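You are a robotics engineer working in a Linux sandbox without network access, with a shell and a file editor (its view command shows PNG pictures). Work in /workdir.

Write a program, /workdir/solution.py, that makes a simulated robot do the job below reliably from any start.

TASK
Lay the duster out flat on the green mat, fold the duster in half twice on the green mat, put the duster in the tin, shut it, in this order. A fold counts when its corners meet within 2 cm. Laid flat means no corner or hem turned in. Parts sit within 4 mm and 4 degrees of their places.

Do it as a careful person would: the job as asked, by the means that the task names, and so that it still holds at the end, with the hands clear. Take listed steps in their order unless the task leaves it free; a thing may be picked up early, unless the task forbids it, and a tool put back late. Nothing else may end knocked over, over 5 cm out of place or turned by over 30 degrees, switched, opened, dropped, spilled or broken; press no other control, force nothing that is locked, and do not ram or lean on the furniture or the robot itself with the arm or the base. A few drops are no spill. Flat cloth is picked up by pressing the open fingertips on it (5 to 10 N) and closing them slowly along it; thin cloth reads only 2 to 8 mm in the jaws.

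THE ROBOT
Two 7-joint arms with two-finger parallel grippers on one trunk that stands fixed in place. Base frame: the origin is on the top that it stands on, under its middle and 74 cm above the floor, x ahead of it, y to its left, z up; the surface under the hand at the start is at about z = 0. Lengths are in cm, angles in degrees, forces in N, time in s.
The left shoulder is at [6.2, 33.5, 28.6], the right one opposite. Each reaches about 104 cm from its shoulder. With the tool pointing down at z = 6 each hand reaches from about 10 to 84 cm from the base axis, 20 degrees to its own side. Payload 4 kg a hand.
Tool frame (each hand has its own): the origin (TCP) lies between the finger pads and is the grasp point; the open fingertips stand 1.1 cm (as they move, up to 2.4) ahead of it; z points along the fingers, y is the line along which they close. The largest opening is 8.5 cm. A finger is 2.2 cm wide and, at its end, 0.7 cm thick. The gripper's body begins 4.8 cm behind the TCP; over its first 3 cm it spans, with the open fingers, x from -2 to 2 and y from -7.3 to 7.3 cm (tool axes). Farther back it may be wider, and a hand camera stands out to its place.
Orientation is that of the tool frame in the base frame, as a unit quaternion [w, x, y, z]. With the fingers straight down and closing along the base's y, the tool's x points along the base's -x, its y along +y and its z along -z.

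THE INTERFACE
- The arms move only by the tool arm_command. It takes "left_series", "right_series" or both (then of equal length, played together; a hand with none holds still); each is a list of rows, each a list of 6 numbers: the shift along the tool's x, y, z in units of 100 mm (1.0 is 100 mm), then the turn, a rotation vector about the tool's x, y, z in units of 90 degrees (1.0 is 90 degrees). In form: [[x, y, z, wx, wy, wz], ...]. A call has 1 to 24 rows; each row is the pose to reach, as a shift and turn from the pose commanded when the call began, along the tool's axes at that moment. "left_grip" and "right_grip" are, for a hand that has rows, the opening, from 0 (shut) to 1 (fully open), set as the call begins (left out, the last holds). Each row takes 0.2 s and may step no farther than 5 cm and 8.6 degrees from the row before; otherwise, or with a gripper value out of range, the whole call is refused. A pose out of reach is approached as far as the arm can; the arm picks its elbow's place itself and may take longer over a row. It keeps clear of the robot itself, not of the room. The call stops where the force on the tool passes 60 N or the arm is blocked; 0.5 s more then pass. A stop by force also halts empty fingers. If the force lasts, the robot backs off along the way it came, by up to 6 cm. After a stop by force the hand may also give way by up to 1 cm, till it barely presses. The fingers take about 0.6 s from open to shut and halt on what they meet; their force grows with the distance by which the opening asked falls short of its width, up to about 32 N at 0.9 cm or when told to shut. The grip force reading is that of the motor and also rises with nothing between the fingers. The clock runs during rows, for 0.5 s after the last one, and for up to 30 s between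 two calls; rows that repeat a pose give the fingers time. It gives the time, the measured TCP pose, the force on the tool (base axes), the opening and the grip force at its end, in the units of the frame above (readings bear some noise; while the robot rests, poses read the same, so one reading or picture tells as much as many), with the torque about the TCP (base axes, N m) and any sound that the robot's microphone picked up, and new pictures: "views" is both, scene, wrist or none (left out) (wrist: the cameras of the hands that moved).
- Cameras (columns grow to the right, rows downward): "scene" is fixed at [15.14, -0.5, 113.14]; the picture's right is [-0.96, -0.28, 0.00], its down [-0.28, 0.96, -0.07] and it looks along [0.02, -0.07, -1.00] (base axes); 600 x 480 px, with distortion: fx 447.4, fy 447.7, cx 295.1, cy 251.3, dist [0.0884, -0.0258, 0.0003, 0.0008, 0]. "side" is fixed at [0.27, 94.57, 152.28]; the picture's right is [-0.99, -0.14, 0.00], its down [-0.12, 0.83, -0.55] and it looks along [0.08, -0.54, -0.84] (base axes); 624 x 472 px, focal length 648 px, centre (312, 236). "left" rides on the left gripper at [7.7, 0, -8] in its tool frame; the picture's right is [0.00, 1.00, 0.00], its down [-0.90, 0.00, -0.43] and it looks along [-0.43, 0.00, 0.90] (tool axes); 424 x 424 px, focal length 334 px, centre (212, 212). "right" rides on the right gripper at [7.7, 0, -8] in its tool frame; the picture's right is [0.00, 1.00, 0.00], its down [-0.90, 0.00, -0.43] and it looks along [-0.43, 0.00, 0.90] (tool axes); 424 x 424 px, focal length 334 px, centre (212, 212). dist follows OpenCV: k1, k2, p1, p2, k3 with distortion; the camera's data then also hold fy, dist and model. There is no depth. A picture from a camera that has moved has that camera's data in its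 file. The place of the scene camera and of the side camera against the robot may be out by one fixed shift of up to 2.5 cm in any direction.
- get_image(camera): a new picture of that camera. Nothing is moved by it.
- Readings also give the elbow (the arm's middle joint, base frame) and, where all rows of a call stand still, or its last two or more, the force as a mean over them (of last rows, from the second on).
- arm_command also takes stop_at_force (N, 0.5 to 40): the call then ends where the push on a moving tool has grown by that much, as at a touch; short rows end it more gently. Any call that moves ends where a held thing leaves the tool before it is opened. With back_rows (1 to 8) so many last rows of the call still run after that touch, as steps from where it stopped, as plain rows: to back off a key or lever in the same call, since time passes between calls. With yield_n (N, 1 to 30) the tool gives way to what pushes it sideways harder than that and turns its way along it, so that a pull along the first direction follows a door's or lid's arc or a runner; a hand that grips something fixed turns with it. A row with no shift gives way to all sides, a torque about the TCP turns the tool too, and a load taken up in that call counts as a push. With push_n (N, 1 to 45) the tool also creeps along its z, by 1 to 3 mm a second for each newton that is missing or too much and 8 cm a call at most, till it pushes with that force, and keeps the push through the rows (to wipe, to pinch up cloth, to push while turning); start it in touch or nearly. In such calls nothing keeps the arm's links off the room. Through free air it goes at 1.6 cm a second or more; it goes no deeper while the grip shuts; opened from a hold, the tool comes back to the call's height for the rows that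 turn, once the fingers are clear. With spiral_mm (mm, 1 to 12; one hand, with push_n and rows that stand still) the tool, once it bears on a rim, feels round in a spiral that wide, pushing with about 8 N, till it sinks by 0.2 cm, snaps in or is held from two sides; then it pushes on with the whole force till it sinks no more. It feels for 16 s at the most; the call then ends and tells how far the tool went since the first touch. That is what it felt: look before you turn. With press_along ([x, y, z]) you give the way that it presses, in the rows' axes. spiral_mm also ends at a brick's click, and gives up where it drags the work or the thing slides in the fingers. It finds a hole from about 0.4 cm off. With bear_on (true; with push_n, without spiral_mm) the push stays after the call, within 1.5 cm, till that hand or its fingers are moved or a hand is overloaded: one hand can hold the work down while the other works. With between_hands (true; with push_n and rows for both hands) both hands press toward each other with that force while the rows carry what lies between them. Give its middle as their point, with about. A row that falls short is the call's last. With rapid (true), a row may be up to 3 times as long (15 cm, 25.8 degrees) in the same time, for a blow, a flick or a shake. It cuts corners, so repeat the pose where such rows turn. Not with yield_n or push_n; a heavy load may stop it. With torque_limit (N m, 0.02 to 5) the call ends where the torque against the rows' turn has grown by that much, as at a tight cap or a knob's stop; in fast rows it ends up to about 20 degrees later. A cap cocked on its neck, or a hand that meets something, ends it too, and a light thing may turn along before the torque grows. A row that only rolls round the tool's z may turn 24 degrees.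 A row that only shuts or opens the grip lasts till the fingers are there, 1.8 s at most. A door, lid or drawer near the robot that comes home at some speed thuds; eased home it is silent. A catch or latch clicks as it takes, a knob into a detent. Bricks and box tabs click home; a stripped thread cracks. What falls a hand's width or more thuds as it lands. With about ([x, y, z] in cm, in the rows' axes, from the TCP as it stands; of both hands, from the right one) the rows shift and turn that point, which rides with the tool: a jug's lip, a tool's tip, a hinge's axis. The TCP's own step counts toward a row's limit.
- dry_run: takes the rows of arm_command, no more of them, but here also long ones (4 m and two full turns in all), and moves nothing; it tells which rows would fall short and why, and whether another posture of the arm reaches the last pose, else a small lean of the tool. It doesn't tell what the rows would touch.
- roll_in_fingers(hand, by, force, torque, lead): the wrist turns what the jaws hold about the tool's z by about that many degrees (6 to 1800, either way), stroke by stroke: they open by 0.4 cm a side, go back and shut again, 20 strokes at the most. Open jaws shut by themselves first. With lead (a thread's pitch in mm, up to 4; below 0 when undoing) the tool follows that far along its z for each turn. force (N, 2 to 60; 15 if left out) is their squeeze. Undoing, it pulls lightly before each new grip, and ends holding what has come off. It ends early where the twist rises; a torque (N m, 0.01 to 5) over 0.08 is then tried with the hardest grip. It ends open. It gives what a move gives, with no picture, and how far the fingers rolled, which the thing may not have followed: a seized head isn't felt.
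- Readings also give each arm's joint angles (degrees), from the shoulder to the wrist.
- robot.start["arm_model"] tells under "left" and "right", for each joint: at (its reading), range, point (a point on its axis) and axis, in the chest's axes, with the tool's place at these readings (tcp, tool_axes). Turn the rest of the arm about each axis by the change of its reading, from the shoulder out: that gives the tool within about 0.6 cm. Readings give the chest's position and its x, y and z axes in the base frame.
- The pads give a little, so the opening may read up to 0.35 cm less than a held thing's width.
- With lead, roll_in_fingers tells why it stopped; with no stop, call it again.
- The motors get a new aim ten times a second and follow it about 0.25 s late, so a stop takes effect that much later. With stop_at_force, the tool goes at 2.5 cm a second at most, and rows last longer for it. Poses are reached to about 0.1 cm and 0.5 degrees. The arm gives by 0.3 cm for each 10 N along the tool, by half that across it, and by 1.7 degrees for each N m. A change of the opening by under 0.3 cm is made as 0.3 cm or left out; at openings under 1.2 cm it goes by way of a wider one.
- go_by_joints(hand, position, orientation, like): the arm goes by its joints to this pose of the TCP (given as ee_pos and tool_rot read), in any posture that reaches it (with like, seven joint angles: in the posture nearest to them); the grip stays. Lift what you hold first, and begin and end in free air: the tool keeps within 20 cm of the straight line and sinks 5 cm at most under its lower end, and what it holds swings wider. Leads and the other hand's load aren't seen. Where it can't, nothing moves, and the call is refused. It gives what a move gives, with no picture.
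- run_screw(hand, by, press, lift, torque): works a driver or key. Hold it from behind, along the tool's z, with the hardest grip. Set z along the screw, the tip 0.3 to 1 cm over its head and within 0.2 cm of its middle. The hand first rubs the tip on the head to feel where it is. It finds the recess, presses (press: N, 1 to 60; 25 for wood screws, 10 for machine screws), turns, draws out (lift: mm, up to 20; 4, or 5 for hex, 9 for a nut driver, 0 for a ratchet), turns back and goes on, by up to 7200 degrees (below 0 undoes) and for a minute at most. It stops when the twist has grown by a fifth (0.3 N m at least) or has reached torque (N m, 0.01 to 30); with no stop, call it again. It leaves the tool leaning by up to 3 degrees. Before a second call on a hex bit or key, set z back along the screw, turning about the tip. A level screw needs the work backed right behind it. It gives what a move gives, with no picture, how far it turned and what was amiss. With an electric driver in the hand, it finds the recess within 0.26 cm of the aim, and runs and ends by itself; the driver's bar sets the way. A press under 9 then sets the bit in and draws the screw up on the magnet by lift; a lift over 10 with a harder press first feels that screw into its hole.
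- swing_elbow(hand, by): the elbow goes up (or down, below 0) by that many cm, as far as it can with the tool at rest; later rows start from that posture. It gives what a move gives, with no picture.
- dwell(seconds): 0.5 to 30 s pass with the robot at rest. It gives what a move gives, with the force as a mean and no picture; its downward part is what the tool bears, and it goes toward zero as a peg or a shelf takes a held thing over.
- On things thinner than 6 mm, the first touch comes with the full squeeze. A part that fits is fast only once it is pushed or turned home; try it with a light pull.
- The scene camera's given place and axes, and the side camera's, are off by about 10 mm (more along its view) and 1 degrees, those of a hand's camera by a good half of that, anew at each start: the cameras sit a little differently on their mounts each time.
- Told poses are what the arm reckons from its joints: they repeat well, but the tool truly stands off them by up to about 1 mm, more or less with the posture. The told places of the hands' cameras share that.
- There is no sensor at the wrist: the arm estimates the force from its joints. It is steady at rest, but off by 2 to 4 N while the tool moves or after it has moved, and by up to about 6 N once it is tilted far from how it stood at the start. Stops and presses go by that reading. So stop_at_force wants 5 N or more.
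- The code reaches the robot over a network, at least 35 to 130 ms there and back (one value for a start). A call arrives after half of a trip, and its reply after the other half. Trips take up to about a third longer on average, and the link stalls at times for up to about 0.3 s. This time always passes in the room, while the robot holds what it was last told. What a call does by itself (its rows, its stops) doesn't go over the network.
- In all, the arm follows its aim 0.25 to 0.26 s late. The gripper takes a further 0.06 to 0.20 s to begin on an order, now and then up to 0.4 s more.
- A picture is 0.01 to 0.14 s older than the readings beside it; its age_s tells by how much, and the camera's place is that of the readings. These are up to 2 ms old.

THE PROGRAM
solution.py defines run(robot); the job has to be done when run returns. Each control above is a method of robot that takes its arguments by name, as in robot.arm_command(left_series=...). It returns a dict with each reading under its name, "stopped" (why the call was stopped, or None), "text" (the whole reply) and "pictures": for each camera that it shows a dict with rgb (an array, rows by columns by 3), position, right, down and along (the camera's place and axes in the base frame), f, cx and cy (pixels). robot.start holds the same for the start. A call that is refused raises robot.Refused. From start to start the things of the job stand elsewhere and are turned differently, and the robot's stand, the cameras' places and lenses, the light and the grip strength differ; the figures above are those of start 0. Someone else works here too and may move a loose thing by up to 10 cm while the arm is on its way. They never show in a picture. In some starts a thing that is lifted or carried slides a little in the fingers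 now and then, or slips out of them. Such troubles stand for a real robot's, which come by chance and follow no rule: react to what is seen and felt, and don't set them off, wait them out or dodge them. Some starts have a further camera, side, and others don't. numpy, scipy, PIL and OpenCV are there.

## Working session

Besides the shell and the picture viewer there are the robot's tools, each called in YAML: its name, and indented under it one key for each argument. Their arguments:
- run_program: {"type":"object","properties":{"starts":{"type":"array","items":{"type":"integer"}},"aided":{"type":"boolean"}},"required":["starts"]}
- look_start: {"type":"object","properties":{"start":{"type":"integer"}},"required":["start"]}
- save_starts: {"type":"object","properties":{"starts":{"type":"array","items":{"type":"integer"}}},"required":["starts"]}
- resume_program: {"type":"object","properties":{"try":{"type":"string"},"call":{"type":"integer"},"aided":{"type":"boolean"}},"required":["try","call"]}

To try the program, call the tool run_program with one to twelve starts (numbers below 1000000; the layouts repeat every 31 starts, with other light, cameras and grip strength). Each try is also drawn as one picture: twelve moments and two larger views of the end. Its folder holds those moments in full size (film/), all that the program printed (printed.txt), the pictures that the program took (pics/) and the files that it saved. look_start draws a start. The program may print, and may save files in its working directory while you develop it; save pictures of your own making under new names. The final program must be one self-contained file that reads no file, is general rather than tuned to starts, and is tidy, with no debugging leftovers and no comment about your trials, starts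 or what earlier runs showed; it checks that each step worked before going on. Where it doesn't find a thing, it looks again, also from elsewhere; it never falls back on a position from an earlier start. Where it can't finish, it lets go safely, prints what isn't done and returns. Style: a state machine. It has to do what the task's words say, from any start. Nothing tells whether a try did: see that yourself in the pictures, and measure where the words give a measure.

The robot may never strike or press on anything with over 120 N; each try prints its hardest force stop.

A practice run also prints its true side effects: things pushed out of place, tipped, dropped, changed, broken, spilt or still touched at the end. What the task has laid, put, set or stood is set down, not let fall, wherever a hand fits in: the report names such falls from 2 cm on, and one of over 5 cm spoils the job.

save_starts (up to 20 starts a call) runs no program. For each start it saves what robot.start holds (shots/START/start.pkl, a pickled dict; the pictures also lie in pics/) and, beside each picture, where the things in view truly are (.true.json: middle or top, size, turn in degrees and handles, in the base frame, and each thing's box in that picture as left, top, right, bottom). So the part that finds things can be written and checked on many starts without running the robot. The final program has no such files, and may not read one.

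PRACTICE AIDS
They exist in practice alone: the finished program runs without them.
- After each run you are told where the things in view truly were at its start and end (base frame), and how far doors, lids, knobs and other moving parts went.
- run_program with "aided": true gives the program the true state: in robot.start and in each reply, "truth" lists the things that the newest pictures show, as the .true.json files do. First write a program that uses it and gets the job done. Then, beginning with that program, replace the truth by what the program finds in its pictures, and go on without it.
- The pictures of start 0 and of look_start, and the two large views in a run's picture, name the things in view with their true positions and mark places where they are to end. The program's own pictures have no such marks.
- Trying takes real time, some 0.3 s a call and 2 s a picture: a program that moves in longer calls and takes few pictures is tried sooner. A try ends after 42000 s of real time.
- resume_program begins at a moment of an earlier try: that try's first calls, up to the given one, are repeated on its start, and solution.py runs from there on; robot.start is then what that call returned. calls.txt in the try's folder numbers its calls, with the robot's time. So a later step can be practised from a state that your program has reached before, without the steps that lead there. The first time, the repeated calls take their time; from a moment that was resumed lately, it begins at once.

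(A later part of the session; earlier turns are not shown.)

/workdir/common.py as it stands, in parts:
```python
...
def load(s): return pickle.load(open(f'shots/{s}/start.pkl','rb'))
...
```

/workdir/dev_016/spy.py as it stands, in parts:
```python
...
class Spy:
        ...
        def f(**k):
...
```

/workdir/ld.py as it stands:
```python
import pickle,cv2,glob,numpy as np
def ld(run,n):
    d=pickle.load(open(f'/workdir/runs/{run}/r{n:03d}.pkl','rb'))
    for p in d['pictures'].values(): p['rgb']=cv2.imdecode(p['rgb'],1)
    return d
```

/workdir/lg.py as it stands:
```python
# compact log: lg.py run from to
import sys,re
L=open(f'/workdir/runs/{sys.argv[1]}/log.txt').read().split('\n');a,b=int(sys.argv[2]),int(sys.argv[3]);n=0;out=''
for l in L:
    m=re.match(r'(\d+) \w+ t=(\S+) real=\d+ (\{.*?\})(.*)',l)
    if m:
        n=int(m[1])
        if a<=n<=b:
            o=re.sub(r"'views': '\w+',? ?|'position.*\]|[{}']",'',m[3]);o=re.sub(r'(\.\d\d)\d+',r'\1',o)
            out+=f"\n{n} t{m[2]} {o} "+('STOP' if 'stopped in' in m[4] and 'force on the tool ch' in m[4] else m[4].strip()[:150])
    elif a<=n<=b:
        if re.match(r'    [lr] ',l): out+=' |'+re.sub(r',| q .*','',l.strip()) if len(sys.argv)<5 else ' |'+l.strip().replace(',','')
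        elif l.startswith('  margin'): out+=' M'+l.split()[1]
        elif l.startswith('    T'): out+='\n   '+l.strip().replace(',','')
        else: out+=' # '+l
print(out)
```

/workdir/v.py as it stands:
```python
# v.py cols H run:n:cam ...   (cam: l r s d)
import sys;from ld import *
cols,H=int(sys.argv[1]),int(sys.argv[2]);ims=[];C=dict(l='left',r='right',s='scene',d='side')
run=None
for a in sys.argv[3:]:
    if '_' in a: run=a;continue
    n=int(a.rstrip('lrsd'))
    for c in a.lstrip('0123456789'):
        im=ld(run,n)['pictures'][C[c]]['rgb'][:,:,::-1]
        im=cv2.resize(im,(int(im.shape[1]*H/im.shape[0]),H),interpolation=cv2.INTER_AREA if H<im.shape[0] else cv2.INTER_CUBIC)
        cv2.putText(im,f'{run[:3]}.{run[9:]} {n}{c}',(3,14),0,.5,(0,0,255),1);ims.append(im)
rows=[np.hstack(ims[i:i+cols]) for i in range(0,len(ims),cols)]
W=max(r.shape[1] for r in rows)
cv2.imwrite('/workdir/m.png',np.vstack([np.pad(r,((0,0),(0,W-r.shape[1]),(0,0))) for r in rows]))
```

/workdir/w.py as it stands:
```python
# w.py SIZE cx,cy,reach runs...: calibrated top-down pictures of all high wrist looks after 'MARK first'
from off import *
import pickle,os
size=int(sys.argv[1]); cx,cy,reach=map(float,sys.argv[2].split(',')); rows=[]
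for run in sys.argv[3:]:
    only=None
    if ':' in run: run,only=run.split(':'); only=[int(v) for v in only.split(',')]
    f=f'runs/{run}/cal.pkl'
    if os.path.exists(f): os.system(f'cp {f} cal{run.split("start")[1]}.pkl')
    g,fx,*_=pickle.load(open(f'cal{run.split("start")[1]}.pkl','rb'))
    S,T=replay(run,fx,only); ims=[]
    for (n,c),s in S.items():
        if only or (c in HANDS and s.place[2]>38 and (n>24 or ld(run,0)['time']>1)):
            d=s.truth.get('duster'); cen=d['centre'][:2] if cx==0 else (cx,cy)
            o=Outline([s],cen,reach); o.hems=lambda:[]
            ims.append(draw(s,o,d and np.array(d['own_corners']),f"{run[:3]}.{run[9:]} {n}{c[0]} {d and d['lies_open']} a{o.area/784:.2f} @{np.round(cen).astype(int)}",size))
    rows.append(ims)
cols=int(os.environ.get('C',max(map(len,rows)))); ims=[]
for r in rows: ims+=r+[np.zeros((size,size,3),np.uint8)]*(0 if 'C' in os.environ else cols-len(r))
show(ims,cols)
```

View /workdir/m.png

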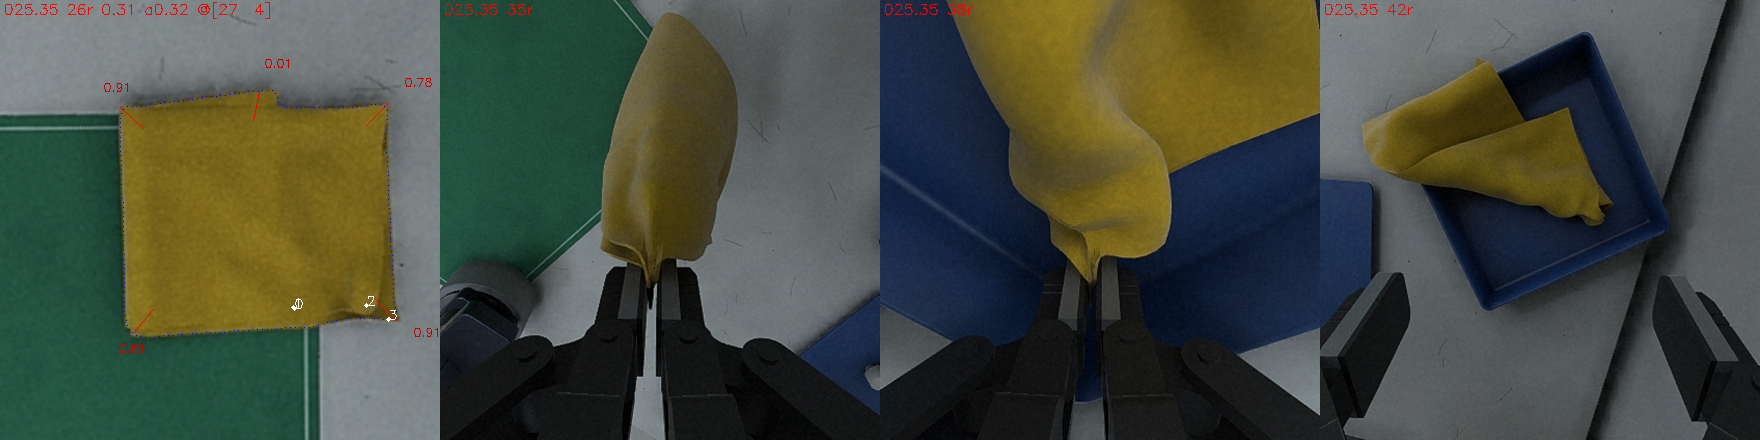

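```bash
cd /workdir && for d in runs/0*; do echo -n "$d: "; grep -a "^    T" $d/log.txt 2>/dev/null | sed 's/.*open //' | awk '{printf "%s ",$1}' | cut -c1-150; echo; done; cat dev/e7.py; cat dev/e8.py
```

```text
runs/003_start3: 
runs/004_start3: 
runs/005_start0: 
runs/005_start16: 
runs/005_start2: 
runs/005_start3: 
runs/006_start3: 0.4 0.4 0.39 

runs/006_start7: 0.38 0.38 0.38 0.38 0.35 0.18 0.15 0.15 0.22 0.38 0.38 

runs/007_start7: 0.18 0.16 0.7 0.73 0.73 0.73 

runs/008_start3: 0.4 0.4 0.39 0.39 0.4 0.12 0.12 0.14 0.13 0.28 0.29 0.29 

runs/008_start34: 0.4 0.4 0.4 0.4 0.4 0.22 0.23 0.15 0.26 0.31 0.31 0.31 

runs/008_start65: 0.4 0.4 0.39 0.39 0.39 0.4 0.4 0.4 0.4 0.4 0.4 0.4 

runs/008_start96: 0.4 0.4 0.4 0.4 0.4 0.15 0.15 0.13 0.14 0.34 0.34 0.1 

runs/009_start3: 0.4 0.4 0.38 0.38 0.36 0.2 0.14 0.14 0.15 0.75 0.76 0.77 0.77 0.77 

runs/009_start34: 0.4 0.4 0.38 0.38 0.36 0.2 0.15 0.15 0.15 0.79 0.78 0.78 0.79 0.79 

runs/010_start34: 0.79 0.79 0.76 0.76 0.73 0.29 0.26 0.36 0.37 0.37 0.37 

runs/011_start34: 0.79 0.79 0.76 0.78 0.78 0.78 0.78 0.79 

runs/012_start34: 0.79 0.79 0.76 0.76 0.76 0.76 0.73 0.73 0.72 0.18 0.15 0.85 0.87 0.87 0.87 

runs/013_start34: 0.79 0.79 0.76 0.74 0.74 0.71 0.18 0.22 0.12 0.28 0.3 0.3 0.3 

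runs/014_start0: 0.33 0.33 0.33 0.33 0.33 0.33 0.33 0.33 0.33 0.33 

runs/014_start1: 0.35 0.35 0.35 0.35 0.35 0.35 0.35 0.35 0.35 0.35 

runs/014_start2: 0.36 0.36 0.36 0.36 0.36 0.36 0.36 0.36 0.36 0.36 

runs/014_start27: 0.34 0.34 0.34 0.34 0.34 0.34 0.34 0.34 0.34 0.34 

runs/014_start4: 0.39 0.39 0.39 0.39 0.39 0.39 0.39 0.39 0.39 0.39 

runs/014_start8: 0.33 0.33 0.33 0.33 0.33 0.33 0.33 0.33 0.33 0.33 

runs/015_start1: 0.35 0.35 0.35 0.35 0.35 0.35 0.35 0.35 0.35 0.35 0.35 0.35 0.35 

runs/015_start31: 0.33 0.33 0.33 0.33 0.33 0.33 0.33 0.33 0.33 0.33 0.33 0.33 0.4 0.42 0.42 0.42 0.41 0.41 0.41 0.19 0.81 0.88 0.88 0.84 0.19 0.19 

runs/015_start35: 0.39 0.39 0.39 0.39 0.39 0.39 0.39 0.39 0.39 0.39 0.39 0.39 

runs/015_start66: 0.39 0.39 0.39 0.39 0.39 0.39 0.39 0.39 0.39 0.39 0.39 0.39 0.73 0.73 0.73 0.73 0.17 0.16 0.78 0.83 0.83 0.78 0.17 0.15 

runs/015_start8: 0.33 0.33 0.33 0.33 0.33 0.33 0.33 0.33 0.33 0.33 0.33 0.33 0.36 0.53 0.53 0.53 0.53 0.15 0.77 0.83 0.83 0.77 0.77 0.15 0.27 

runs/015_start94: 0.35 0.35 0.35 0.35 0.35 0.35 0.35 0.35 0.35 0.35 0.35 0.35 0.35 

runs/016_start1: 0.35 0.35 0.35 0.35 0.35 0.35 0.35 0.35 0.35 0.35 0.35 0.35 0.4 0.41 0.41 0.61 0.62 0.62 0.71 0.73 

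runs/016_start31: 0.33 0.33 0.33 0.33 0.33 0.33 0.33 0.33 0.33 0.33 0.33 0.33 0.69 0.71 0.71 0.8 0.8 0.8 0.76 0.76 

runs/016_start35: 0.39 0.39 0.39 0.39 0.39 0.39 0.39 0.39 0.39 0.39 0.39 0.39 0.68 0.71 0.71 0.87 0.86 0.86 0.94 0.94 

runs/016_start4: 0.39 0.39 0.39 0.39 0.39 0.39 0.39 0.39 0.39 0.39 0.39 0.39 0.72 0.73 0.73 0.8 0.82 0.82 0.66 0.66 

runs/016_start58: 0.34 0.34 0.34 0.34 0.34 0.34 0.34 0.34 0.34 0.34 0.34 0.34 0.41 

runs/016_start8: 0.33 0.33 0.33 0.33 0.33 0.33 0.33 0.33 0.33 0.33 0.33 0.33 0.67 0.68 0.68 0.81 0.83 0.83 0.76 0.77 

runs/017_start35: 0.94 0.94 0.94 0.93 0.93 0.97 0.97 0.97 0.97 0.97 0.97 0.96 0.96 0.92 0.1 0.11 0.49 0.5 0.51 0.51 

runs/018_start35: 0.51 0.51 0.51 0.51 0.51 0.5 0.5 0.46 0.46 0.14 0.14 0.33 0.34 0.34 0.34 0.34 0.31 0.15 0.11 0.28 0.28 0.29 0.29 0.29 0.29 0.29 0.29 0.29 0.29 0.29 0.

runs/019_start35: 0.51 0.51 0.51 0.48 0.49 0.48 0.48 0.48 

runs/020_start35: 0.51 0.51 0.49 0.5 0.5 0.5 0.5 0.5 0.5 0.45 0.1 0.27 0.3 

runs/021_start35: 0.51 0.41 0.43 0.43 0.43 0.39 0.4 0.32 

runs/022_start35: 0.51 0.51 0.51 0.5 0.5 0.48 

runs/023_start35: 0.51 0.51 0.51 0.5 0.49 0.49 0.47 0.47 0.51 0.51 0.51 0.51 0.5 0.49 0.49 0.46 0.36 

runs/024_start35: 0.51 0.51 0.51 0.51 0.5 0.49 0.48 0.48 0.48 0.48 0.48 0.47 0.46 0.14 0.45 0.49 0.5 0.5 0.5 0.5 0.5 0.48 0.48 0.49 0.48 0.16 0.33 0.34 0.34 

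runs/025_start35: 0.51 0.51 0.51 0.49 0.47 0.47 0.48 0.48 0.47 0.45 0.45 0.24 0.24 0.28 0.3 0.31 0.31 0.31 0.31 0.3 0.28 0.28 0.11 0.1 0.26 0.26 0.27 0.27 

def parking(sc):
    keep=[Rect((34,17),0,(50,30)),Rect((18,-8),0,(38,30)),sc.lid]+ROOM[:2]
    best=None
    for x in np.arange(-6,22,1.0):
        for y in np.arange(-22,8,1.0):
            for t in range(-45,46,15):
                r=Rect(sc.tin.centre+[x,y],sc.tin.yaw+t,TIN_SIDE,TIN_HEIGHT); c=r.corners(); e=np.vstack([c,(c+np.roll(c,1,0))/2])
                cost=np.hypot(x,y)+abs(t)/10
                if (best is None or cost<best[0]) and min(min(k.outside(e).min(),r.outside(k.corners()).min()) for k in keep)>1: best=cost,r
    return best
def lay(pair,end,facing,brush,note):
    d=unit(facing); pair.turned_to(facing); f0=pair.facing; a=pair.arms
    span0=min(dist(a.where('left')[:2],a.where('right')[:2]),SPAN-2)
    if brush:
        pair.go([(pair.middle,8,f0,span0),(end-12*d,32,facing,SPAN-1.5)],views='wrist')
        pair.go([(end-8*d,31,facing,SPAN),(end-12*d,22,facing,SPAN),(end-20*d,17,facing,SPAN),(end-33*d,17,facing,SPAN),(end-38*d,31,facing,SPAN)],views='wrist')
    else:
        pair.go([(pair.middle,8,f0,span0),(end-34*d,32,facing,SPAN-1.5)],views='wrist')
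    pair.go([(end+s*d,z,facing,SPAN) for s,z in LAY_PATH],views='wrist')
    pair.hands.let_go(*pair.order)
def nearest_tip(robot,sc,hand,i,h=24):
    robot.get_image(camera='scene'); c=corners(robot)[i,:2]
    o=Outline([sc.eyes.look(hand,c,h,4)],c,12)
    t=min(o.tips,key=lambda t:dist(t.place,c)); robot.note('tip',i,c,t.place.round(1),round(t.quality,2)); return t
def run(robot):
    robot=Spy(robot); a=Arms(robot); e=Eyes(robot,a); sc=Scene(a,e); H=Hands(a,e,sc); n=startno(); var=n//31
    try:
        a.set_posture('right',PARK['right'])
        sc.survey(); o=sc.find_duster(); sc.park('left'); sc.find_boxes()
        cost,goal=parking(sc); robot.note('tin',sc.tin.centre,sc.tin.yaw,'->',goal.centre,goal.yaw)
        if cost>0: H.move_tin(goal)
        sc.park('right')
        hem=o.hems()[0]; R,L=hem.tips; off={}
        end=np.array([52.0,17]); later=lambda s,t:[(end+[0,11*s],nearest(180+45*s-t.inward,0))]
        robot.note('MARK first')
        if var%2==0:
            off['left']=H.take_tip('left',L,later(1,L))
            w=a.where('left'); H.carry({'left':[w+2*UP,pose((29,13),2.5,nearest(225+off['left'],w[3]))]},views='wrist')
            R=nearest_tip(robot,sc,'right',2)
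            off['right']=H.take_tip('right',R,later(-1,R))
        else:
            k=H.take_tip('left',R)
            w=a.where('left'); H.carry({'left':[w+2*UP,pose((26,-15),2.0,nearest(135+k,w[3]))]},views='wrist'); H.let_go('left')
            L=nearest_tip(robot,sc,'left',3)
            off['left']=H.take_tip('left',L,later(1,L))
            w=a.where('left'); H.carry({'left':[w+1.5*UP,w+[3,-1,1.5,0,0,0]]})
            R=nearest_tip(robot,sc,'right',2)
            off['right']=H.take_tip('right',R,later(-1,R))
        robot.note('MARK lay1')
        lay(Pair(H,('right','left'),off),end,0,var//2%2,robot.note)
        sc.park('right'); sc.duster=end-[12,0]; o=sc.find_duster()
        robot.note('MARK second')
        hem=min(o.hems()[:6],key=lambda h:abs(nearest(h.facing,180)-180)/30-h.quality); R,L=hem.tips; off={}
        T=Rect((15.6,15.8),20,28); end=T.at(0,12.3); later=lambda s,t:[(T.at(-11*s,12.3),nearest(290+45*s-t.inward,-70))]
        off['left']=H.take_tip('left',R,later(-1,R))
        w=a.where('left'); H.carry({'left':[w+1.5*UP,w+np.r_[2.2*unit(hem.facing+90),1.5,0,0,0]]})
        off['right']=H.take_tip('right',L,later(1,L))
        robot.note('MARK lay2')
        lay(Pair(H,('left','right'),off),end,110,0,robot.note)
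        sc.park('left'); sc.duster=T.centre; o=sc.find_duster('right')
        robot.note('MARK done')
    except Trouble as t:
        robot.note('TROUBLE',t); print(t); robot.get_image(camera='scene')
def route(start,inward,k,pts,z):
    out=[];p=start
    for q in pts:
        inward=nearest(heading(np.subtract(q,p))+180,inward); out.append(pose(q,z,inward+k)); p=q
    return out
def drag(H,hand,t,pts):
    a=H.arms; turn=nearest(heading(np.subtract(pts[-1],([t.place]+pts)[-2]))+180-t.inward,0)
    k=H.take_tip(hand,t,[(pts[-1],turn)]); w=a.where(hand)
    H.carry({hand:[w+0.9*UP]+route(w[:2],w[3]-k,k,pts,1.2)},views='wrist'); H.let_go(hand)
def wipe(H,hand,t,pts):
    a=H.arms; turn=nearest(heading(np.subtract(pts[-1],([t.place]+pts)[-2]))+180-t.inward,0)
    p,_=H.choose(hand,*pinch_options(t.place+3.2*unit(t.inward),t.inward),[(pts[-1],turn)]); k=p[3]-t.inward
    H.hover(hand,p,2.0); a.move({hand:[p+4*UP,p+UP]},step=2.5); push=5+np.clip(a.force(hand)[2],-1,4); a.touch({hand:p}); a.press(hand,push,2); w=a.where(hand)
    rows=a.trace(a.steer({hand:route(w[:2],w[3]-k,k,pts,w[2])},False),1.8,6)
    a.play(rows,push_n=float(push),press_along=(-a.tcp(hand)[1][2]).tolist(),views='wrist')
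    a.glide({hand:a.where(hand)+10*UP},fixed_end=False)
def run(robot):
    robot,a,e,sc,H=setup(robot); var=startno()//31
    try:
        o=prelude(robot,a,e,sc,H); c=corners(robot)[:,:2]; f=wipe if var%2 else drag
        robot.note('MARK first')
        ts=[t for t in o.tips if dist(t.place,c[3])<5]; t=max(ts,key=lambda t:t.place[0])
        drag(H,'left',t,[np.array(p) for p in ((24,7),(30,18),(31.5,30))])
        o,c=whole(robot,sc,'left'); robot.note('MARK second')
        t=near_tip(robot,o,c[2]); d=unit(np.clip(heading(t.place-o.centre),-15,15)); sc.park('left') if t.place[1]>10 else 0
        f(H,'right',t,[t.place+d*(57-t.place[0])/d[0]])
        o,c=whole(robot,sc,'right'); robot.note('MARK third')
        t=near_tip(robot,o,c[0])
        f(H,'right',t,[np.array([3.0,21])])
        o,c=whole(robot,sc,'right'); robot.note('MARK done')
    except Trouble as t:
        robot.note('TROUBLE',t); print(t); robot.get_image(camera='scene')
```

```bash
cd /workdir && C=6 python3 w.py 320 0,0,24 016_start1 016_start31 016_start35 016_start4 016_start8 015_start31 015_start66 015_start8 2>&1 | tail -2; python3 -c "
import cv2;print(cv2.imread('m.png').shape)"
```

```text
                        ~~~~^^^^^^^^^^^^^^^^^^^^^^^^^^^^^^^^^^^^^^^^
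FileNotFoundError: [Errno 2] No such file or directory: 'cal66.pkl'
(440, 1760, 3)
```

View /workdir/m.png

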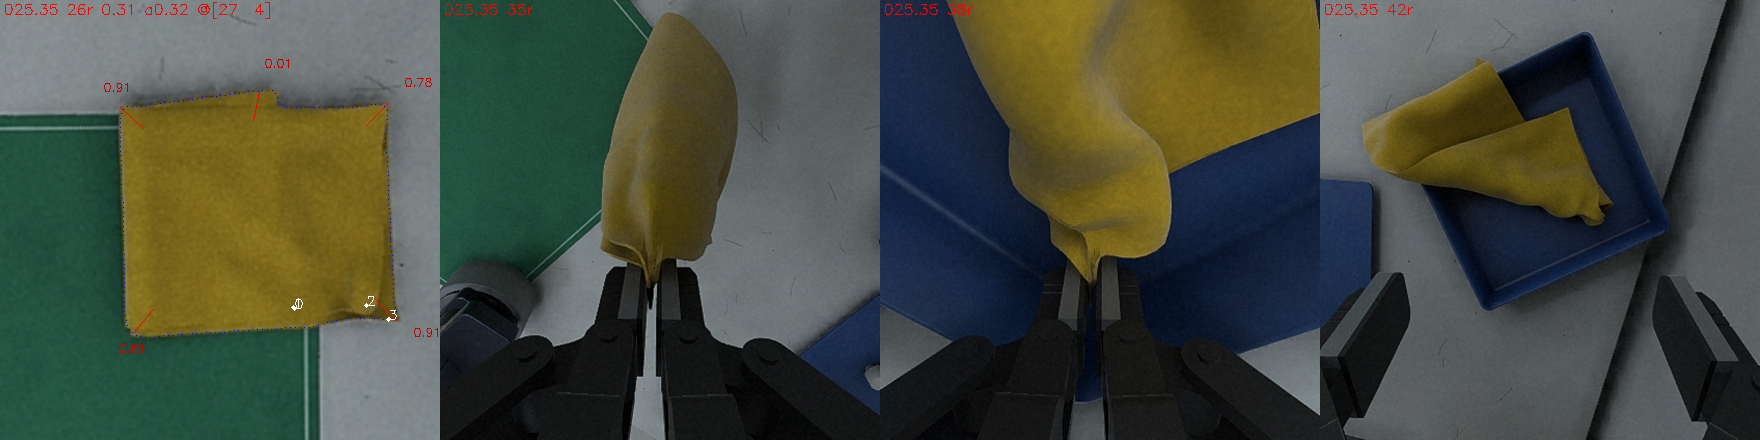

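```bash
cd /workdir && C=6 python3 w.py 320 0,0,24 016_start1 016_start31 016_start35 016_start4 016_start8 2>&1 | tail -2; cp m.png m0.png; ls runs/015_start31 runs/015_start66 runs/015_start8| grep pkl | tr '\n' ' '; cat off.py
```

```text
r000.pkl r002.pkl r005.pkl r007.pkl r010.pkl r013.pkl r016.pkl r018.pkl r020.pkl r023.pkl r027.pkl r033.pkl r039.pkl r043.pkl r046.pkl r048.pkl r055.pkl r057.pkl r060.pkl r067.pkl r068.pkl r076.pkl r078.pkl r086.pkl r092.pkl r093.pkl r000.pkl r002.pkl r005.pkl r007.pkl r010.pkl r013.pkl r016.pkl r018.pkl r020.pkl r023.pkl r027.pkl r033.pkl r039.pkl r040.pkl r042.pkl r044.pkl r050.pkl r051.pkl r053.pkl r061.pkl r063.pkl r072.pkl r078.pkl r080.pkl r000.pkl r002.pkl r005.pkl r007.pkl r010.pkl r013.pkl r016.pkl r018.pkl r020.pkl r023.pkl r027.pkl r033.pkl r041.pkl r047.pkl r048.pkl r050.pkl r052.pkl r058.pkl r059.pkl r067.pkl r069.pkl r078.pkl r086.pkl r092.pkl r094.pkl import glob,re,sys,time
from ld import *
exec(''.join(open(f'/workdir/dev/{n}.py').read() for n in ('core','sight','cloth','arms','eyes')))
class R0: pass
def nums(run): return sorted(int(f[-7:-4]) for f in glob.glob(f'/workdir/runs/{run}/r*.pkl'))
def replay(run,fixes=None,only=None):
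    r=R0(); r.start=ld(run,0); a=Arms(r); e=Eyes(r,a); out={}
    if fixes: e.fixes.update(fixes)
    if r.start['time']>1:
        import pickle; e.gains=pickle.load(open(f'/workdir/cal{run.split("start")[1]}.pkl','rb'))[0]
    for n in nums(run)[1:]:
        if only and n not in only: continue
        d=ld(run,n)
        if 'left_ee_pos' in d: a.reading=d
        for c,p in d['pictures'].items():
            s=Sight(p,e.gains[c],e.fixes[c],e.hiding(c),a.width(c) if c in HANDS else None); s.rgb=p['rgb']; s.cam=c; s.truth={t['name']:t for t in d.get('truth',[])}; s.n=n
            out[n,c]=s
    return out,{t['name']:t for t in r.start.get('truth',[])}
def calib(run):
    S,T=replay(run); L=list(S.values())
    ch=Chart([L[2],L[5]],'green',(15,15),40,0.4).keep_largest(1.5); m0=bounding(ch.rim,0.2)
    mat,fx=calibrate([(s.cam,s) for s in L[1:8]],m0)
    for s in L[1:]: s.correct(fx[s.cam])
    return L,T
def topdown(s,ch,z=0.3):
    at=s.pixels(np.dstack([ch.xy,np.full(ch.xy.shape[:2],z)])).astype(np.float32)
    return cv2.remap(s.rgb[:,:,::-1],at,None,cv2.INTER_CUBIC)
def px(ch,p): return tuple(int(v) for v in np.round((np.asarray(p)[:2]-ch.origin)/ch.cell))
def show(ims,cols):
    ims=[np.ascontiguousarray(i) for i in ims]
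    while len(ims)%cols: ims.append(0*ims[0])
    cv2.imwrite('/workdir/m.png',np.vstack([np.hstack(ims[i:i+cols]) for i in range(0,len(ims),cols)]))
def upright(im): return np.ascontiguousarray(im.transpose(1,0,2)[::-1,::-1])
def draw(s,o,c=None,label='',size=530):
    im=upright(topdown(s,o)); k=size/len(im); im=cv2.resize(im,(size,size),interpolation=cv2.INTER_CUBIC)
    P=lambda p:tuple(int(v) for v in (size-(np.asarray(p)[:2]-o.origin)/o.cell*k-k/2)[::-1])
    for p,op in zip(o.rim[::3],o.open[::3]): cv2.circle(im,P(p),0,(255,0,0) if op else (0,0,255),-1)
    if c is not None:
        for i,p in enumerate(c): cv2.circle(im,P(p),2,(255,255,255),-1);cv2.putText(im,str(i),P(p),0,.45,(255,255,255),1)
    for t in o.tips:
        cv2.line(im,P(t.place),P(t.place+2*unit(t.inward)),(0,0,255),1); cv2.putText(im,f'{t.quality:.2f}',P(t.place-1.5*unit(t.inward)),0,.4,(0,0,200),1)
    cv2.putText(im,label,(3,14),0,.5,(0,0,255),1)
    return im
```

View /workdir/m.png

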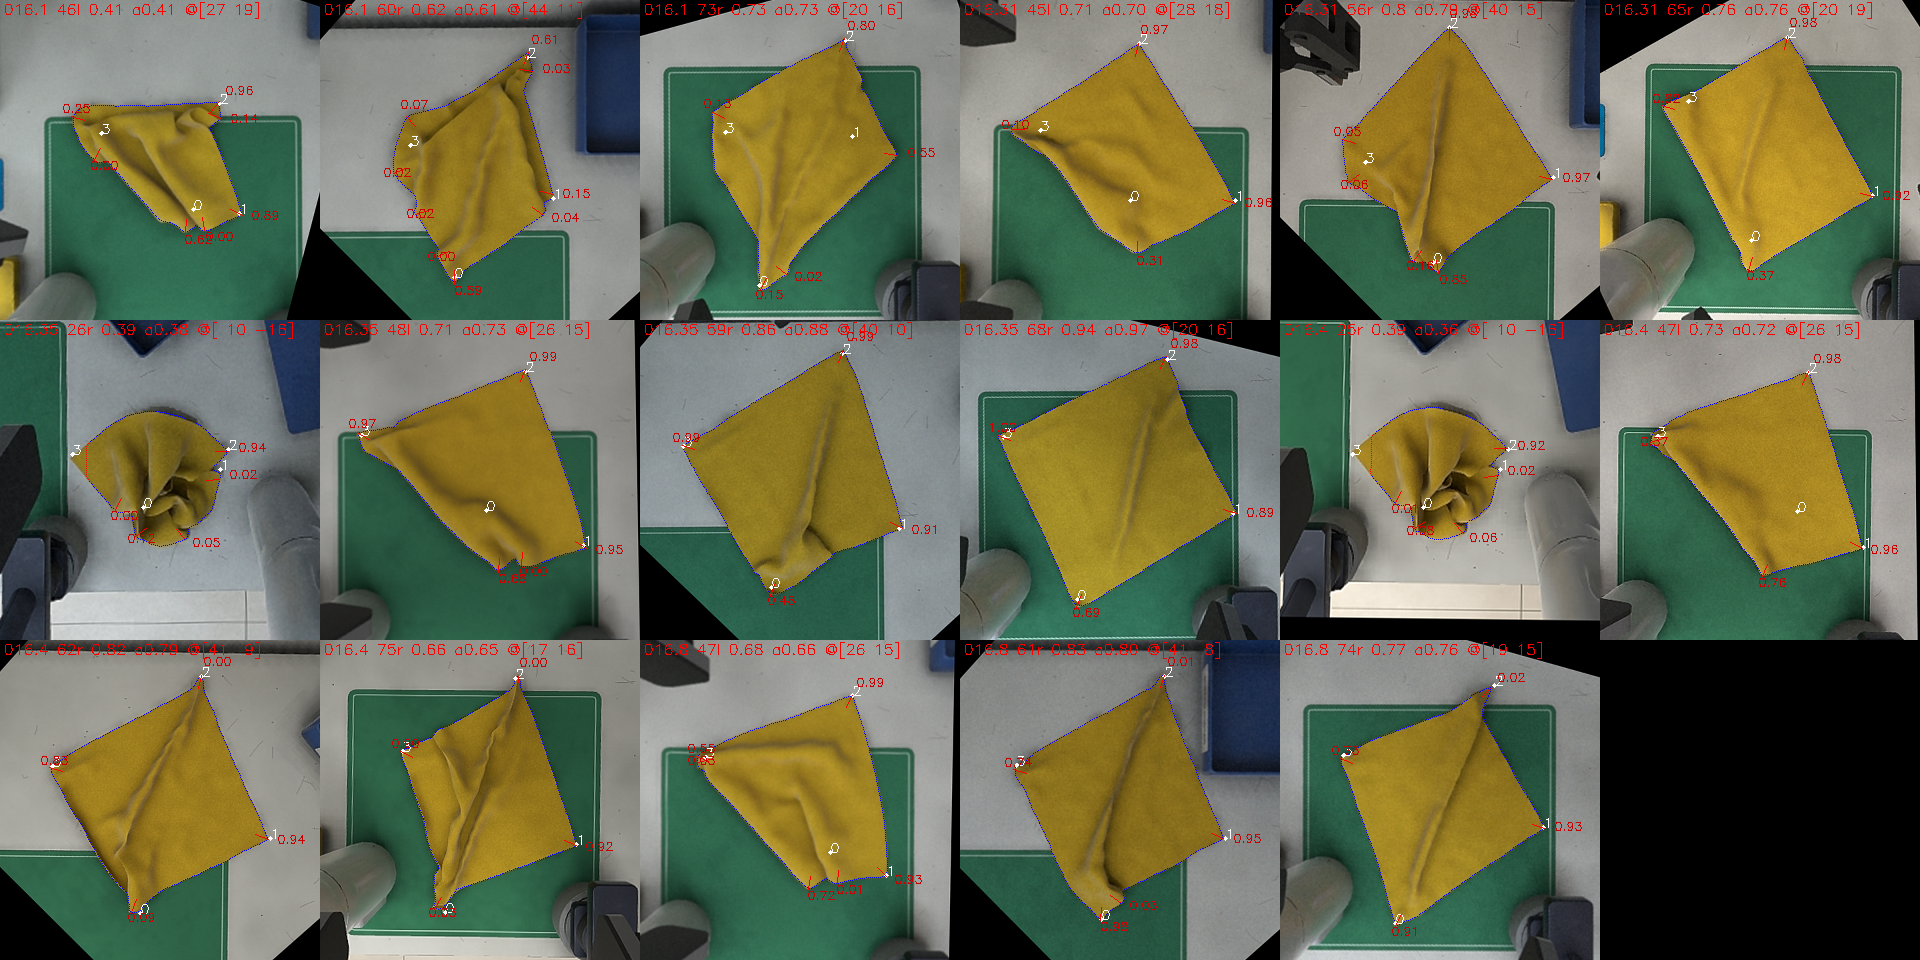

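```bash
cd /workdir && python3 v.py 6 320 015_start31 57r 60r 67lr 68l 76l 015_start66 51r 53r 61lr 63l 78l 2>&1 | tail -1;  python3 - <<'E'
from ld import *
import glob
for run in ('015_start31','015_start66','015_start8','012_start34'):
    print(run,[(int(f[-7:-4]),''.join(c[0] for c in ld(run,int(f[-7:-4]))['pictures'])) for f in sorted(glob.glob(f'runs/{run}/r*.pkl'))][-16:])
E
```

```text
KeyError: 'right'
015_start31 [(27, 'r'), (33, 'l'), (39, 'l'), (43, 's'), (46, 'l'), (48, 'l'), (55, 's'), (57, 'r'), (60, 'r'), (67, 'rl'), (68, 'rl'), (76, 'l'), (78, 'l'), (86, 'r'), (92, 'rl'), (93, 's')]
015_start66 [(20, 'l'), (23, 'r'), (27, 'r'), (33, 'l'), (39, 'l'), (40, 's'), (42, 'r'), (44, 'r'), (50, 'rl'), (51, 'rl'), (53, 'rl'), (61, 'l'), (63, 'l'), (72, 'r'), (78, 'rl'), (80, 's')]
015_start8 [(23, 'r'), (27, 'r'), (33, 'l'), (41, 'l'), (47, 'l'), (48, 's'), (50, 'r'), (52, 'r'), (58, 'rl'), (59, 'rl'), (67, 'l'), (69, 'l'), (78, 'r'), (86, 'r'), (92, 'rl'), (94, 's')]
012_start34 [(0, 'srl'), (3, 'l'), (6, 'l'), (9, 'l'), (12, 'r'), (15, 'r'), (16, 'sr'), (18, 'l'), (21, 'l'), (23, 'rl'), (25, 'rl'), (27, 'rl'), (29, 'l'), (31, 'r'), (33, 'srl')]
```

```bash
cd /workdir && python3 v.py 6 320 015_start31 60r 67lr 68l 76l 78l 015_start66 44r 51lr 53l 61l 63l 015_start8 52r 58lr 59l 67l 69l 2>&1 | tail -1
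```

```text
(no output)
```

View /workdir/m.png

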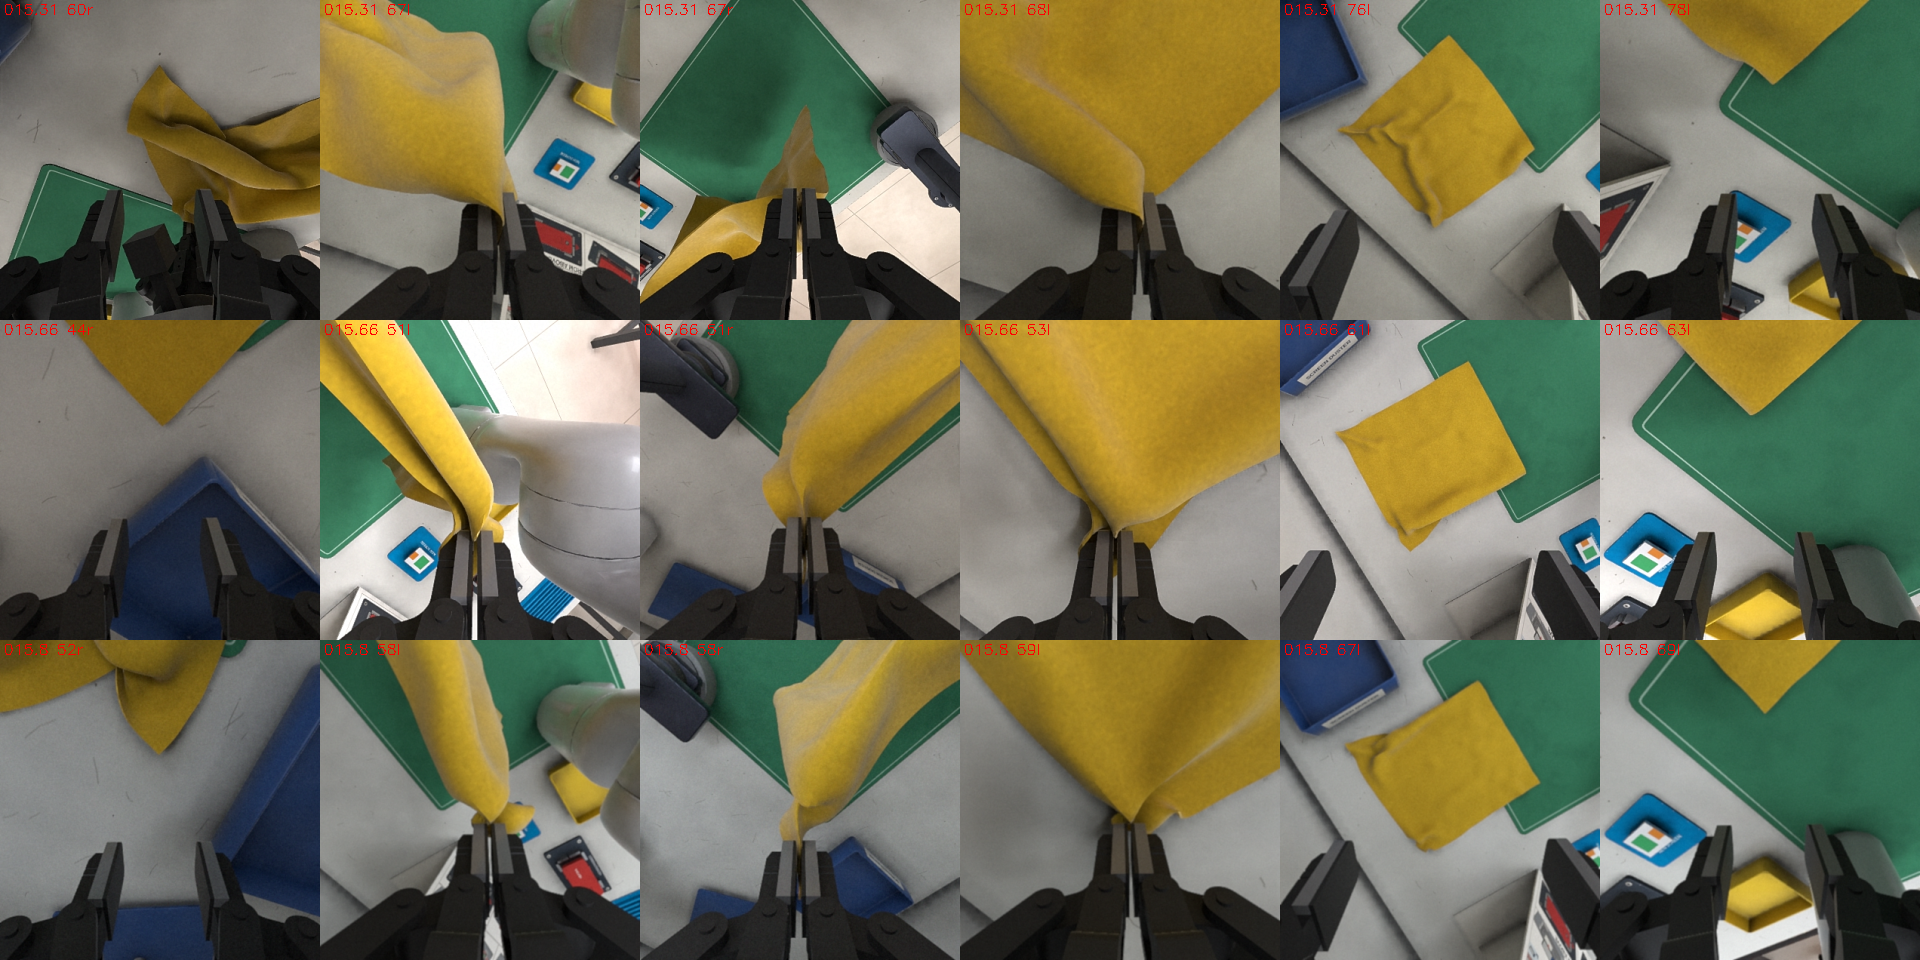

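```bash
cd /workdir && cat dev/e10.py dev/e9.py; python3 lg.py 018_start35 40 80 | cut -c1-220; python3 - <<'E'
import json
for t in json.load(open('shots/4/pics/000_scene.true.json'))['things']:
    if 'tin' in t['name'] or 'dust' in t['name']: print(t)
E
```

```text
def see(robot,sc,hand='right'):
    sc.park(OTHER[hand]); sc.duster=np.array(robot.truth['duster']['centre'][:2]) if sc.duster is None else sc.duster
    return sc.find_duster(hand)
def run(robot):
    robot,a,e,sc,H=setup(robot); S=Spreader(H); F=Folder(H)
    try:
        if sc.mat is None:
            sc.mat=Rect((15,17),0,(36.6,37.6),.2); sc.tin=Rect((50,-26),40,18.6,5); sc.lid=Rect((27.8,-41.8),12,18.8,1.5); sc.note_boxes()
        o=see(robot,sc); sq=o.fit((14.2,28))
        d=unit(nearest(sq.yaw,0,180))
        F.opening,F.push=4.5,8.5
        F.take_line(o,dict(right=sq.centre-5*d,left=sq.centre+5*d),0)
        robot.note('MARK lift')
        F.go([(F.middle+[0,0],2,F.along,0)],grip=dict(left=0,right=0),views='wrist')
        F.go([(F.middle,15,F.along,0)],views='both')
        F.go([(np.array([24,23]),15,0,10)],views='both')
        robot.note('MARK lay')
        F.go([(np.array([24,5-s]),z,0,l) for s,z,l in ((-14,11.5,15),(-7,5.5,20),(0,1.3,25))],views='both')
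        a.hold(HANDS,4,grip=dict(left=2.5,right=2.5),views='both')
        a.glide({h:a.where(h)+[0,-4,9,0,0,0] for h in HANDS},fixed_end=False,views='both')
        sc.duster=np.array([24,10]); o=see(robot,sc); robot.note('MARK folded',o.area/784)
        sq=o.fit((14.2,14.2)); out=nearest(sq.yaw,-90,90); tin=sc.tin
        fw=nearest(tin.yaw,out,90)
        p=unwound('right',pose(sq.centre+4.6*unit(out),1.0,out+90)); a.travel('right',p+7*UP,grip=dict(right=4.5)); a.move({'right':p+3*UP})
        a.pinch('right',p,4.5,8.5,'wrist'); robot.note('MARK picked')
        H.carry({'right':[p+UP]},grip=dict(right=0))
        H.carry({'right':[p+np.r_[-4*unit(out),8,0,0,0],p+np.r_[-8*unit(out),19,0,0,0]]},views='both')
        y=p[3]+fw-out; a.boxes=list(ROOM)
        P=lambda s,z,l:pose(tin.centre+s*unit(fw),z,y,l,fw)
        H.carry({'right':[P(-6.5,20,0)]},views='both'); a.hold(['right'],3)
        H.carry({'right':[P(-6.5,13,0),P(-3.5,10,4),P(0.5,6,8),P(3.2,2.0,10)]},views='both')
        a.hold(['right'],4,grip=dict(right=2.8),views='wrist'); a.move({'right':P(4,14,10)}); sc.note_boxes()
        sights=[e.look('right',tin.centre,36,12,yaw) for yaw in (y,y+180)]
        for s in ([sights[0]],[sights[1]],sights):
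            b,q=fit_box(s,tin,5.0); robot.note('tin',b.centre,b.yaw,b.size,q,robot.truth.get('tin'))
        tin=b; robot.note('MARK in tin')
        sights=[e.look('right',sc.lid.centre,33,12,yaw) for yaw in (-10,-170)]
        for s in ([sights[0]],[sights[1]],sights):
            b,q=fit_box(s,sc.lid,1.5); robot.note('lid',b.centre,b.yaw,b.size,q,robot.truth.get('tin lid'))
        lid=b; turn=nearest(tin.yaw-lid.yaw,0,90); a.boxes=list(ROOM)+[tin]
        p=unwound('right',pose(lid.centre,1.9,nearest(lid.yaw,0,90))); a.travel('right',p+9*UP,grip=dict(right=5.5),views='wrist')
        a.move({'right':p+UP},views='wrist'); a.move({'right':p},step=.5,stop_at_force=6); a.hold(['right'],5,grip=dict(right=0),views='wrist')
        q=pose(tin.centre,1.9,p[3]+turn)
        a.move({'right':p+9*UP},step=2,views='both'); a.move({'right':q+9*UP},step=2.5,turn=5,views='both'); robot.note('MARK over')
        a.move({'right':q+6*UP},step=1,views='wrist'); a.move({'right':q+3*UP},step=.5,stop_at_force=8,views='wrist'); robot.note(a.reading['text'])
        a.press('right',10,5,views='wrist'); robot.note(a.reading['text'])
        a.hold(['right'],4,grip=dict(right=5.5)); a.move({'right':q+20*UP},views='both'); robot.note(robot.truth)
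    except Trouble as t:
        robot.note('TROUBLE',t); print(t); robot.get_image(camera='scene')
def see(robot,sc,hand='right'):
    sc.park(OTHER[hand]); sc.duster=np.array(robot.truth['duster']['centre'][:2]) if sc.duster is None else sc.duster
    return sc.find_duster(hand)
def run(robot):
    robot,a,e,sc,H=setup(robot); S=Spreader(H); F=Folder(H)
    try:
        if sc.mat is None: sc.mat=Rect((15,17),0,(36.6,37.6),.2)
        for i in range(4):
            o=see(robot,sc); sq=o.fit((28,28)); goal=resting_place(sq,sc.mat)
            robot.note('MARK tug',sq.centre,sq.yaw,goal.centre,goal.yaw,spare(sq,sc.mat),o.area/784,[(t.place.round(1).tolist(),round(t.quality,2)) for t in o.tips])
            if i==3: break
            S.tug(o,sq,goal)
        c=np.array([(o.tip_near(c,3) or Tip(c,0,0)).place for c in sq.corners()]); mids=(c+np.roll(c,1,0))/2
        near,far=mids[mids[:,0].argmin()],mids[mids[:,0].argmax()]; d=unit(heading(far-near))
        F.opening,F.push=3.6,7.5
        F.take_line(o,dict(right=near+2*d,left=far-2*d),76)
        robot.note('MARK lift')
        F.go([(F.middle,15,F.along,0)],views='both'); robot.get_image(camera='side') if 'side' in robot.start['pictures'] else 0
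        F.go([(np.array([22,13]),15,50,5),(np.array([14,13]),15,90,15)],views='both')
        robot.note('MARK lay')
        F.go([(np.array([32+s,13]),z,90,l) for s,z,l in ((-14,11.5,15),(-7,5.5,20),(0,1.0,25))],views='both')
        a.hold(HANDS,4,grip=dict(left=2.5,right=2.5),views='both')
        a.glide({h:a.where(h)+[4,0,9,0,0,0] for h in HANDS},fixed_end=False,views='both')
        sc.duster=np.array([25,13]); o=see(robot,sc); robot.note('MARK folded',o.area/784)
    except Trouble as t:
        robot.note('TROUBLE',t); print(t); robot.get_image(camera='scene')

40 t367.5 right_grip: 1.0  |r [46.94 -29.3 25.89] F [1.3 -0.9 0.5] w 8.53 0.1
41 t368.3   |r [46.97 -29.29 25.85] F [1.3 -1.0 0.5] w 8.53 0.1
   T [[43.9 -22.4 1.3] [43.7 -17.3 2.8] [40.3 -15.9 0.4] [40.5 -25.5 0.9]] top 6.0 open 0.29 M5.1
42 t373.4 right_grip: 1.0  |r [51.74 -20.88 25.86] F [-1.0 -0.4 -1.3] w 8.53 0.0
43 t374.2   |r [51.75 -20.9 25.89] F [-1.0 -0.4 -1.3] w 8.53 0.0
   T [[43.9 -22.4 1.3] [43.7 -17.3 2.8] [40.3 -15.9 0.4] [40.5 -25.5 0.9]] top 6.0 open 0.29 # tin [ 50.35969358 -25.93235311] 40.80992358153927 [19.2988644 19.2988644] 0.875 {'name': 'tin', 'centre': [50.3, -25.9, 2.5],
44 t377.9 right_grip: 1.0  |r [27.93 -42.04 24.16] F [2.2 -0.2 -0.9] w 8.53 0.0
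45 t378.7   |r [27.94 -42.02 24.16] F [1.6 0.6 -0.6] w 8.53 0.0
   T [[43.9 -22.4 1.3] [43.7 -17.3 2.8] [40.3 -15.9 0.4] [40.5 -25.5 0.9]] top 6.0 open 0.29
46 t385.6 hand: right,   |r [22.2 -43.58 25.52] F [0.8 -0.3 -2.2] w 8.53 0.1
47 t386.5 right_grip: 1.0  |r [22.18 -43.57 25.62] F [0.7 0.0 -1.9] w 8.53 0.1
48 t387.3   |r [22.18 -43.57 25.62] F [0.8 0.0 -1.9] w 8.53 0.1
   T [[43.9 -22.4 1.3] [43.7 -17.3 2.8] [40.3 -15.9 0.4] [40.5 -25.5 0.9]] top 6.0 open 0.29 # lid [ 27.97160566 -41.83827265] 12.409078625581751 [19.18289665 19.18289665] 1.0 {'name': 'tin lid', 'centre': [27.8, -41.8, 
49 t392.9 right_grip: 0.64  |r [27.92 -41.84 13.15] F [1.6 0.1 -1.5] w 5.51 0.1
   T [[43.9 -22.4 1.3] [43.7 -17.3 2.8] [40.3 -15.9 0.4] [40.5 -25.5 0.9]] top 6.0 open 0.29 M0.6
50 t394.2   |r [27.96 -41.78 5.17] F [0.3 -0.7 -0.5] w 5.51 0.0
   T [[43.9 -22.4 1.3] [43.7 -17.3 2.8] [40.3 -15.9 0.4] [40.5 -25.5 0.9]] top 6.0 open 0.29 M0.5
51 t395.2 stop_at_force: 6  |r [27.88 -41.88 4.25] F [1.9 -1.0 -0.8] w 5.51 0.0 M0.4
52 t397.4 right_grip: 0.0  |r [27.89 -41.89 4.26] F [1.3 -0.5 -0.9] w 2.74 30.5
   T [[43.9 -22.4 1.3] [43.7 -17.3 2.8] [40.3 -15.9 0.4] [40.5 -25.5 0.9]] top 6.0 open 0.29 M0.7
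53 t399.1   |r [28.01 -41.91 13.2] F [-0.4 -1.2 -1.7] w 2.74 31.1
   T [[43.9 -22.4 1.3] [43.7 -17.3 2.8] [40.3 -15.9 0.4] [40.5 -25.5 0.9]] top 6.0 open 0.29 M3.5
54 t402.3   |r [50.42 -25.83 13.14] F [1.0 -1.0 -2.8] w 2.74 30.8
   T [[43.9 -22.4 1.3] [43.7 -17.3 2.8] [40.3 -15.9 0.4] [40.5 -25.5 0.9]] top 6.0 open 0.29 # MARK over
55 t403.6   |r [50.36 -25.95 10.24] F [2.7 -0.2 -2.4] w 2.74 31.0
   T [[43.9 -22.4 1.2] [43.5 -16.9 3.4] [40.6 -15.5 0.8] [40.4 -25.5 0.9]] top 6.2 open 0.29 M0.3
56 t404.9 stop_at_force: 8 STOP |r [50.45 -25.91 9.77] F [1.8 0.0 0.6] w 2.74 31.0
   T [[43.7 -22.2 1.1] [43.1 -16.5 4.5] [39.7 -14.7 3.0] [40.3 -25.6 0.8]] top 6.6 open 0.3 # time: 404.9 # left_ee_pos: [20.01, 61.92, 28.41] # left_tool_rot: [-0.001, 0.866, 0.5, -0.001] # left_wrist_force: [-0.6, -0.4
57 t406.6 push_n: 10.0  |r [50.44 -25.9 9.74] F [0.6 0.0 8.2] w 2.74 31.0
   T [[43.7 -22.2 1.1] [43.1 -16.5 4.6] [39.5 -14.6 3.6] [40.3 -25.6 0.8]] top 6.6 open 0.3 # time: 406.6 # left_ee_pos: [20.01, 61.93, 28.41] # left_tool_rot: [-0.001, 0.866, 0.5, -0.001] # left_wrist_force: [-0.5, -0.5
58 t408.8 right_grip: 0.64  |r [50.44 -25.91 9.76] F [2.8 -1.5 0.4] w 5.47 0.0
59 t410.6   |r [50.42 -25.95 23.8] F [-0.6 0.3 -5.0] w 5.47 0.0
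   T [[43.7 -22.2 1.1] [43.1 -16.5 4.4] [39.7 -14.6 3.2] [40.3 -25.6 0.8]] top 6.6 open 0.3 # {'duster': {'name': 'duster', 'centre': [47.8, -21.9, 2.7], 'corners': [[54.1, -28.3, 1.4], [48.2, -12.2, 3.7], [39.7, -14.6, 
{'name': 'duster', 'centre': [9.5, -15.5, 1.7], 'corners': [[20.4, -15.4, 1.7], [13.3, -2.4, 0.1], [1.3, -13.4, 0.5], [14.1, -25.8, 0.5]], 'top_z': 5.5, 'own_corners': [[5.4, -13.0, 0.1], [11.1, -24.6, 0.6], [14.1, -25.8, 0.5], [13.3, -2.4, 0.1]], 'lies_open': 0.39, 'box': [188, 217, 284, 299]}
{'name': 'tin', 'top': [41.3, -15.0, 0.4], 'size': [17.6, 17.6], 'yaw': -140.0}
{'name': 'tin', 'centre': [41.3, -15.0, 2.5], 'size': [18.6, 18.6, 5.0], 'yaw': -140.0, 'tilt': 0, 'foot_top_z': [0.0, 5.0], 'box': [253, 317, 363, 432]}
{'name': 'tin lid', 'centre': [27.8, -41.8, 1.8], 'size': [18.8, 18.8, 3.5], 'yaw': -78.0, 'tilt': 0, 'foot_top_z': [0.0, 3.5], 'box': [104, 328, 229, 458]}
```

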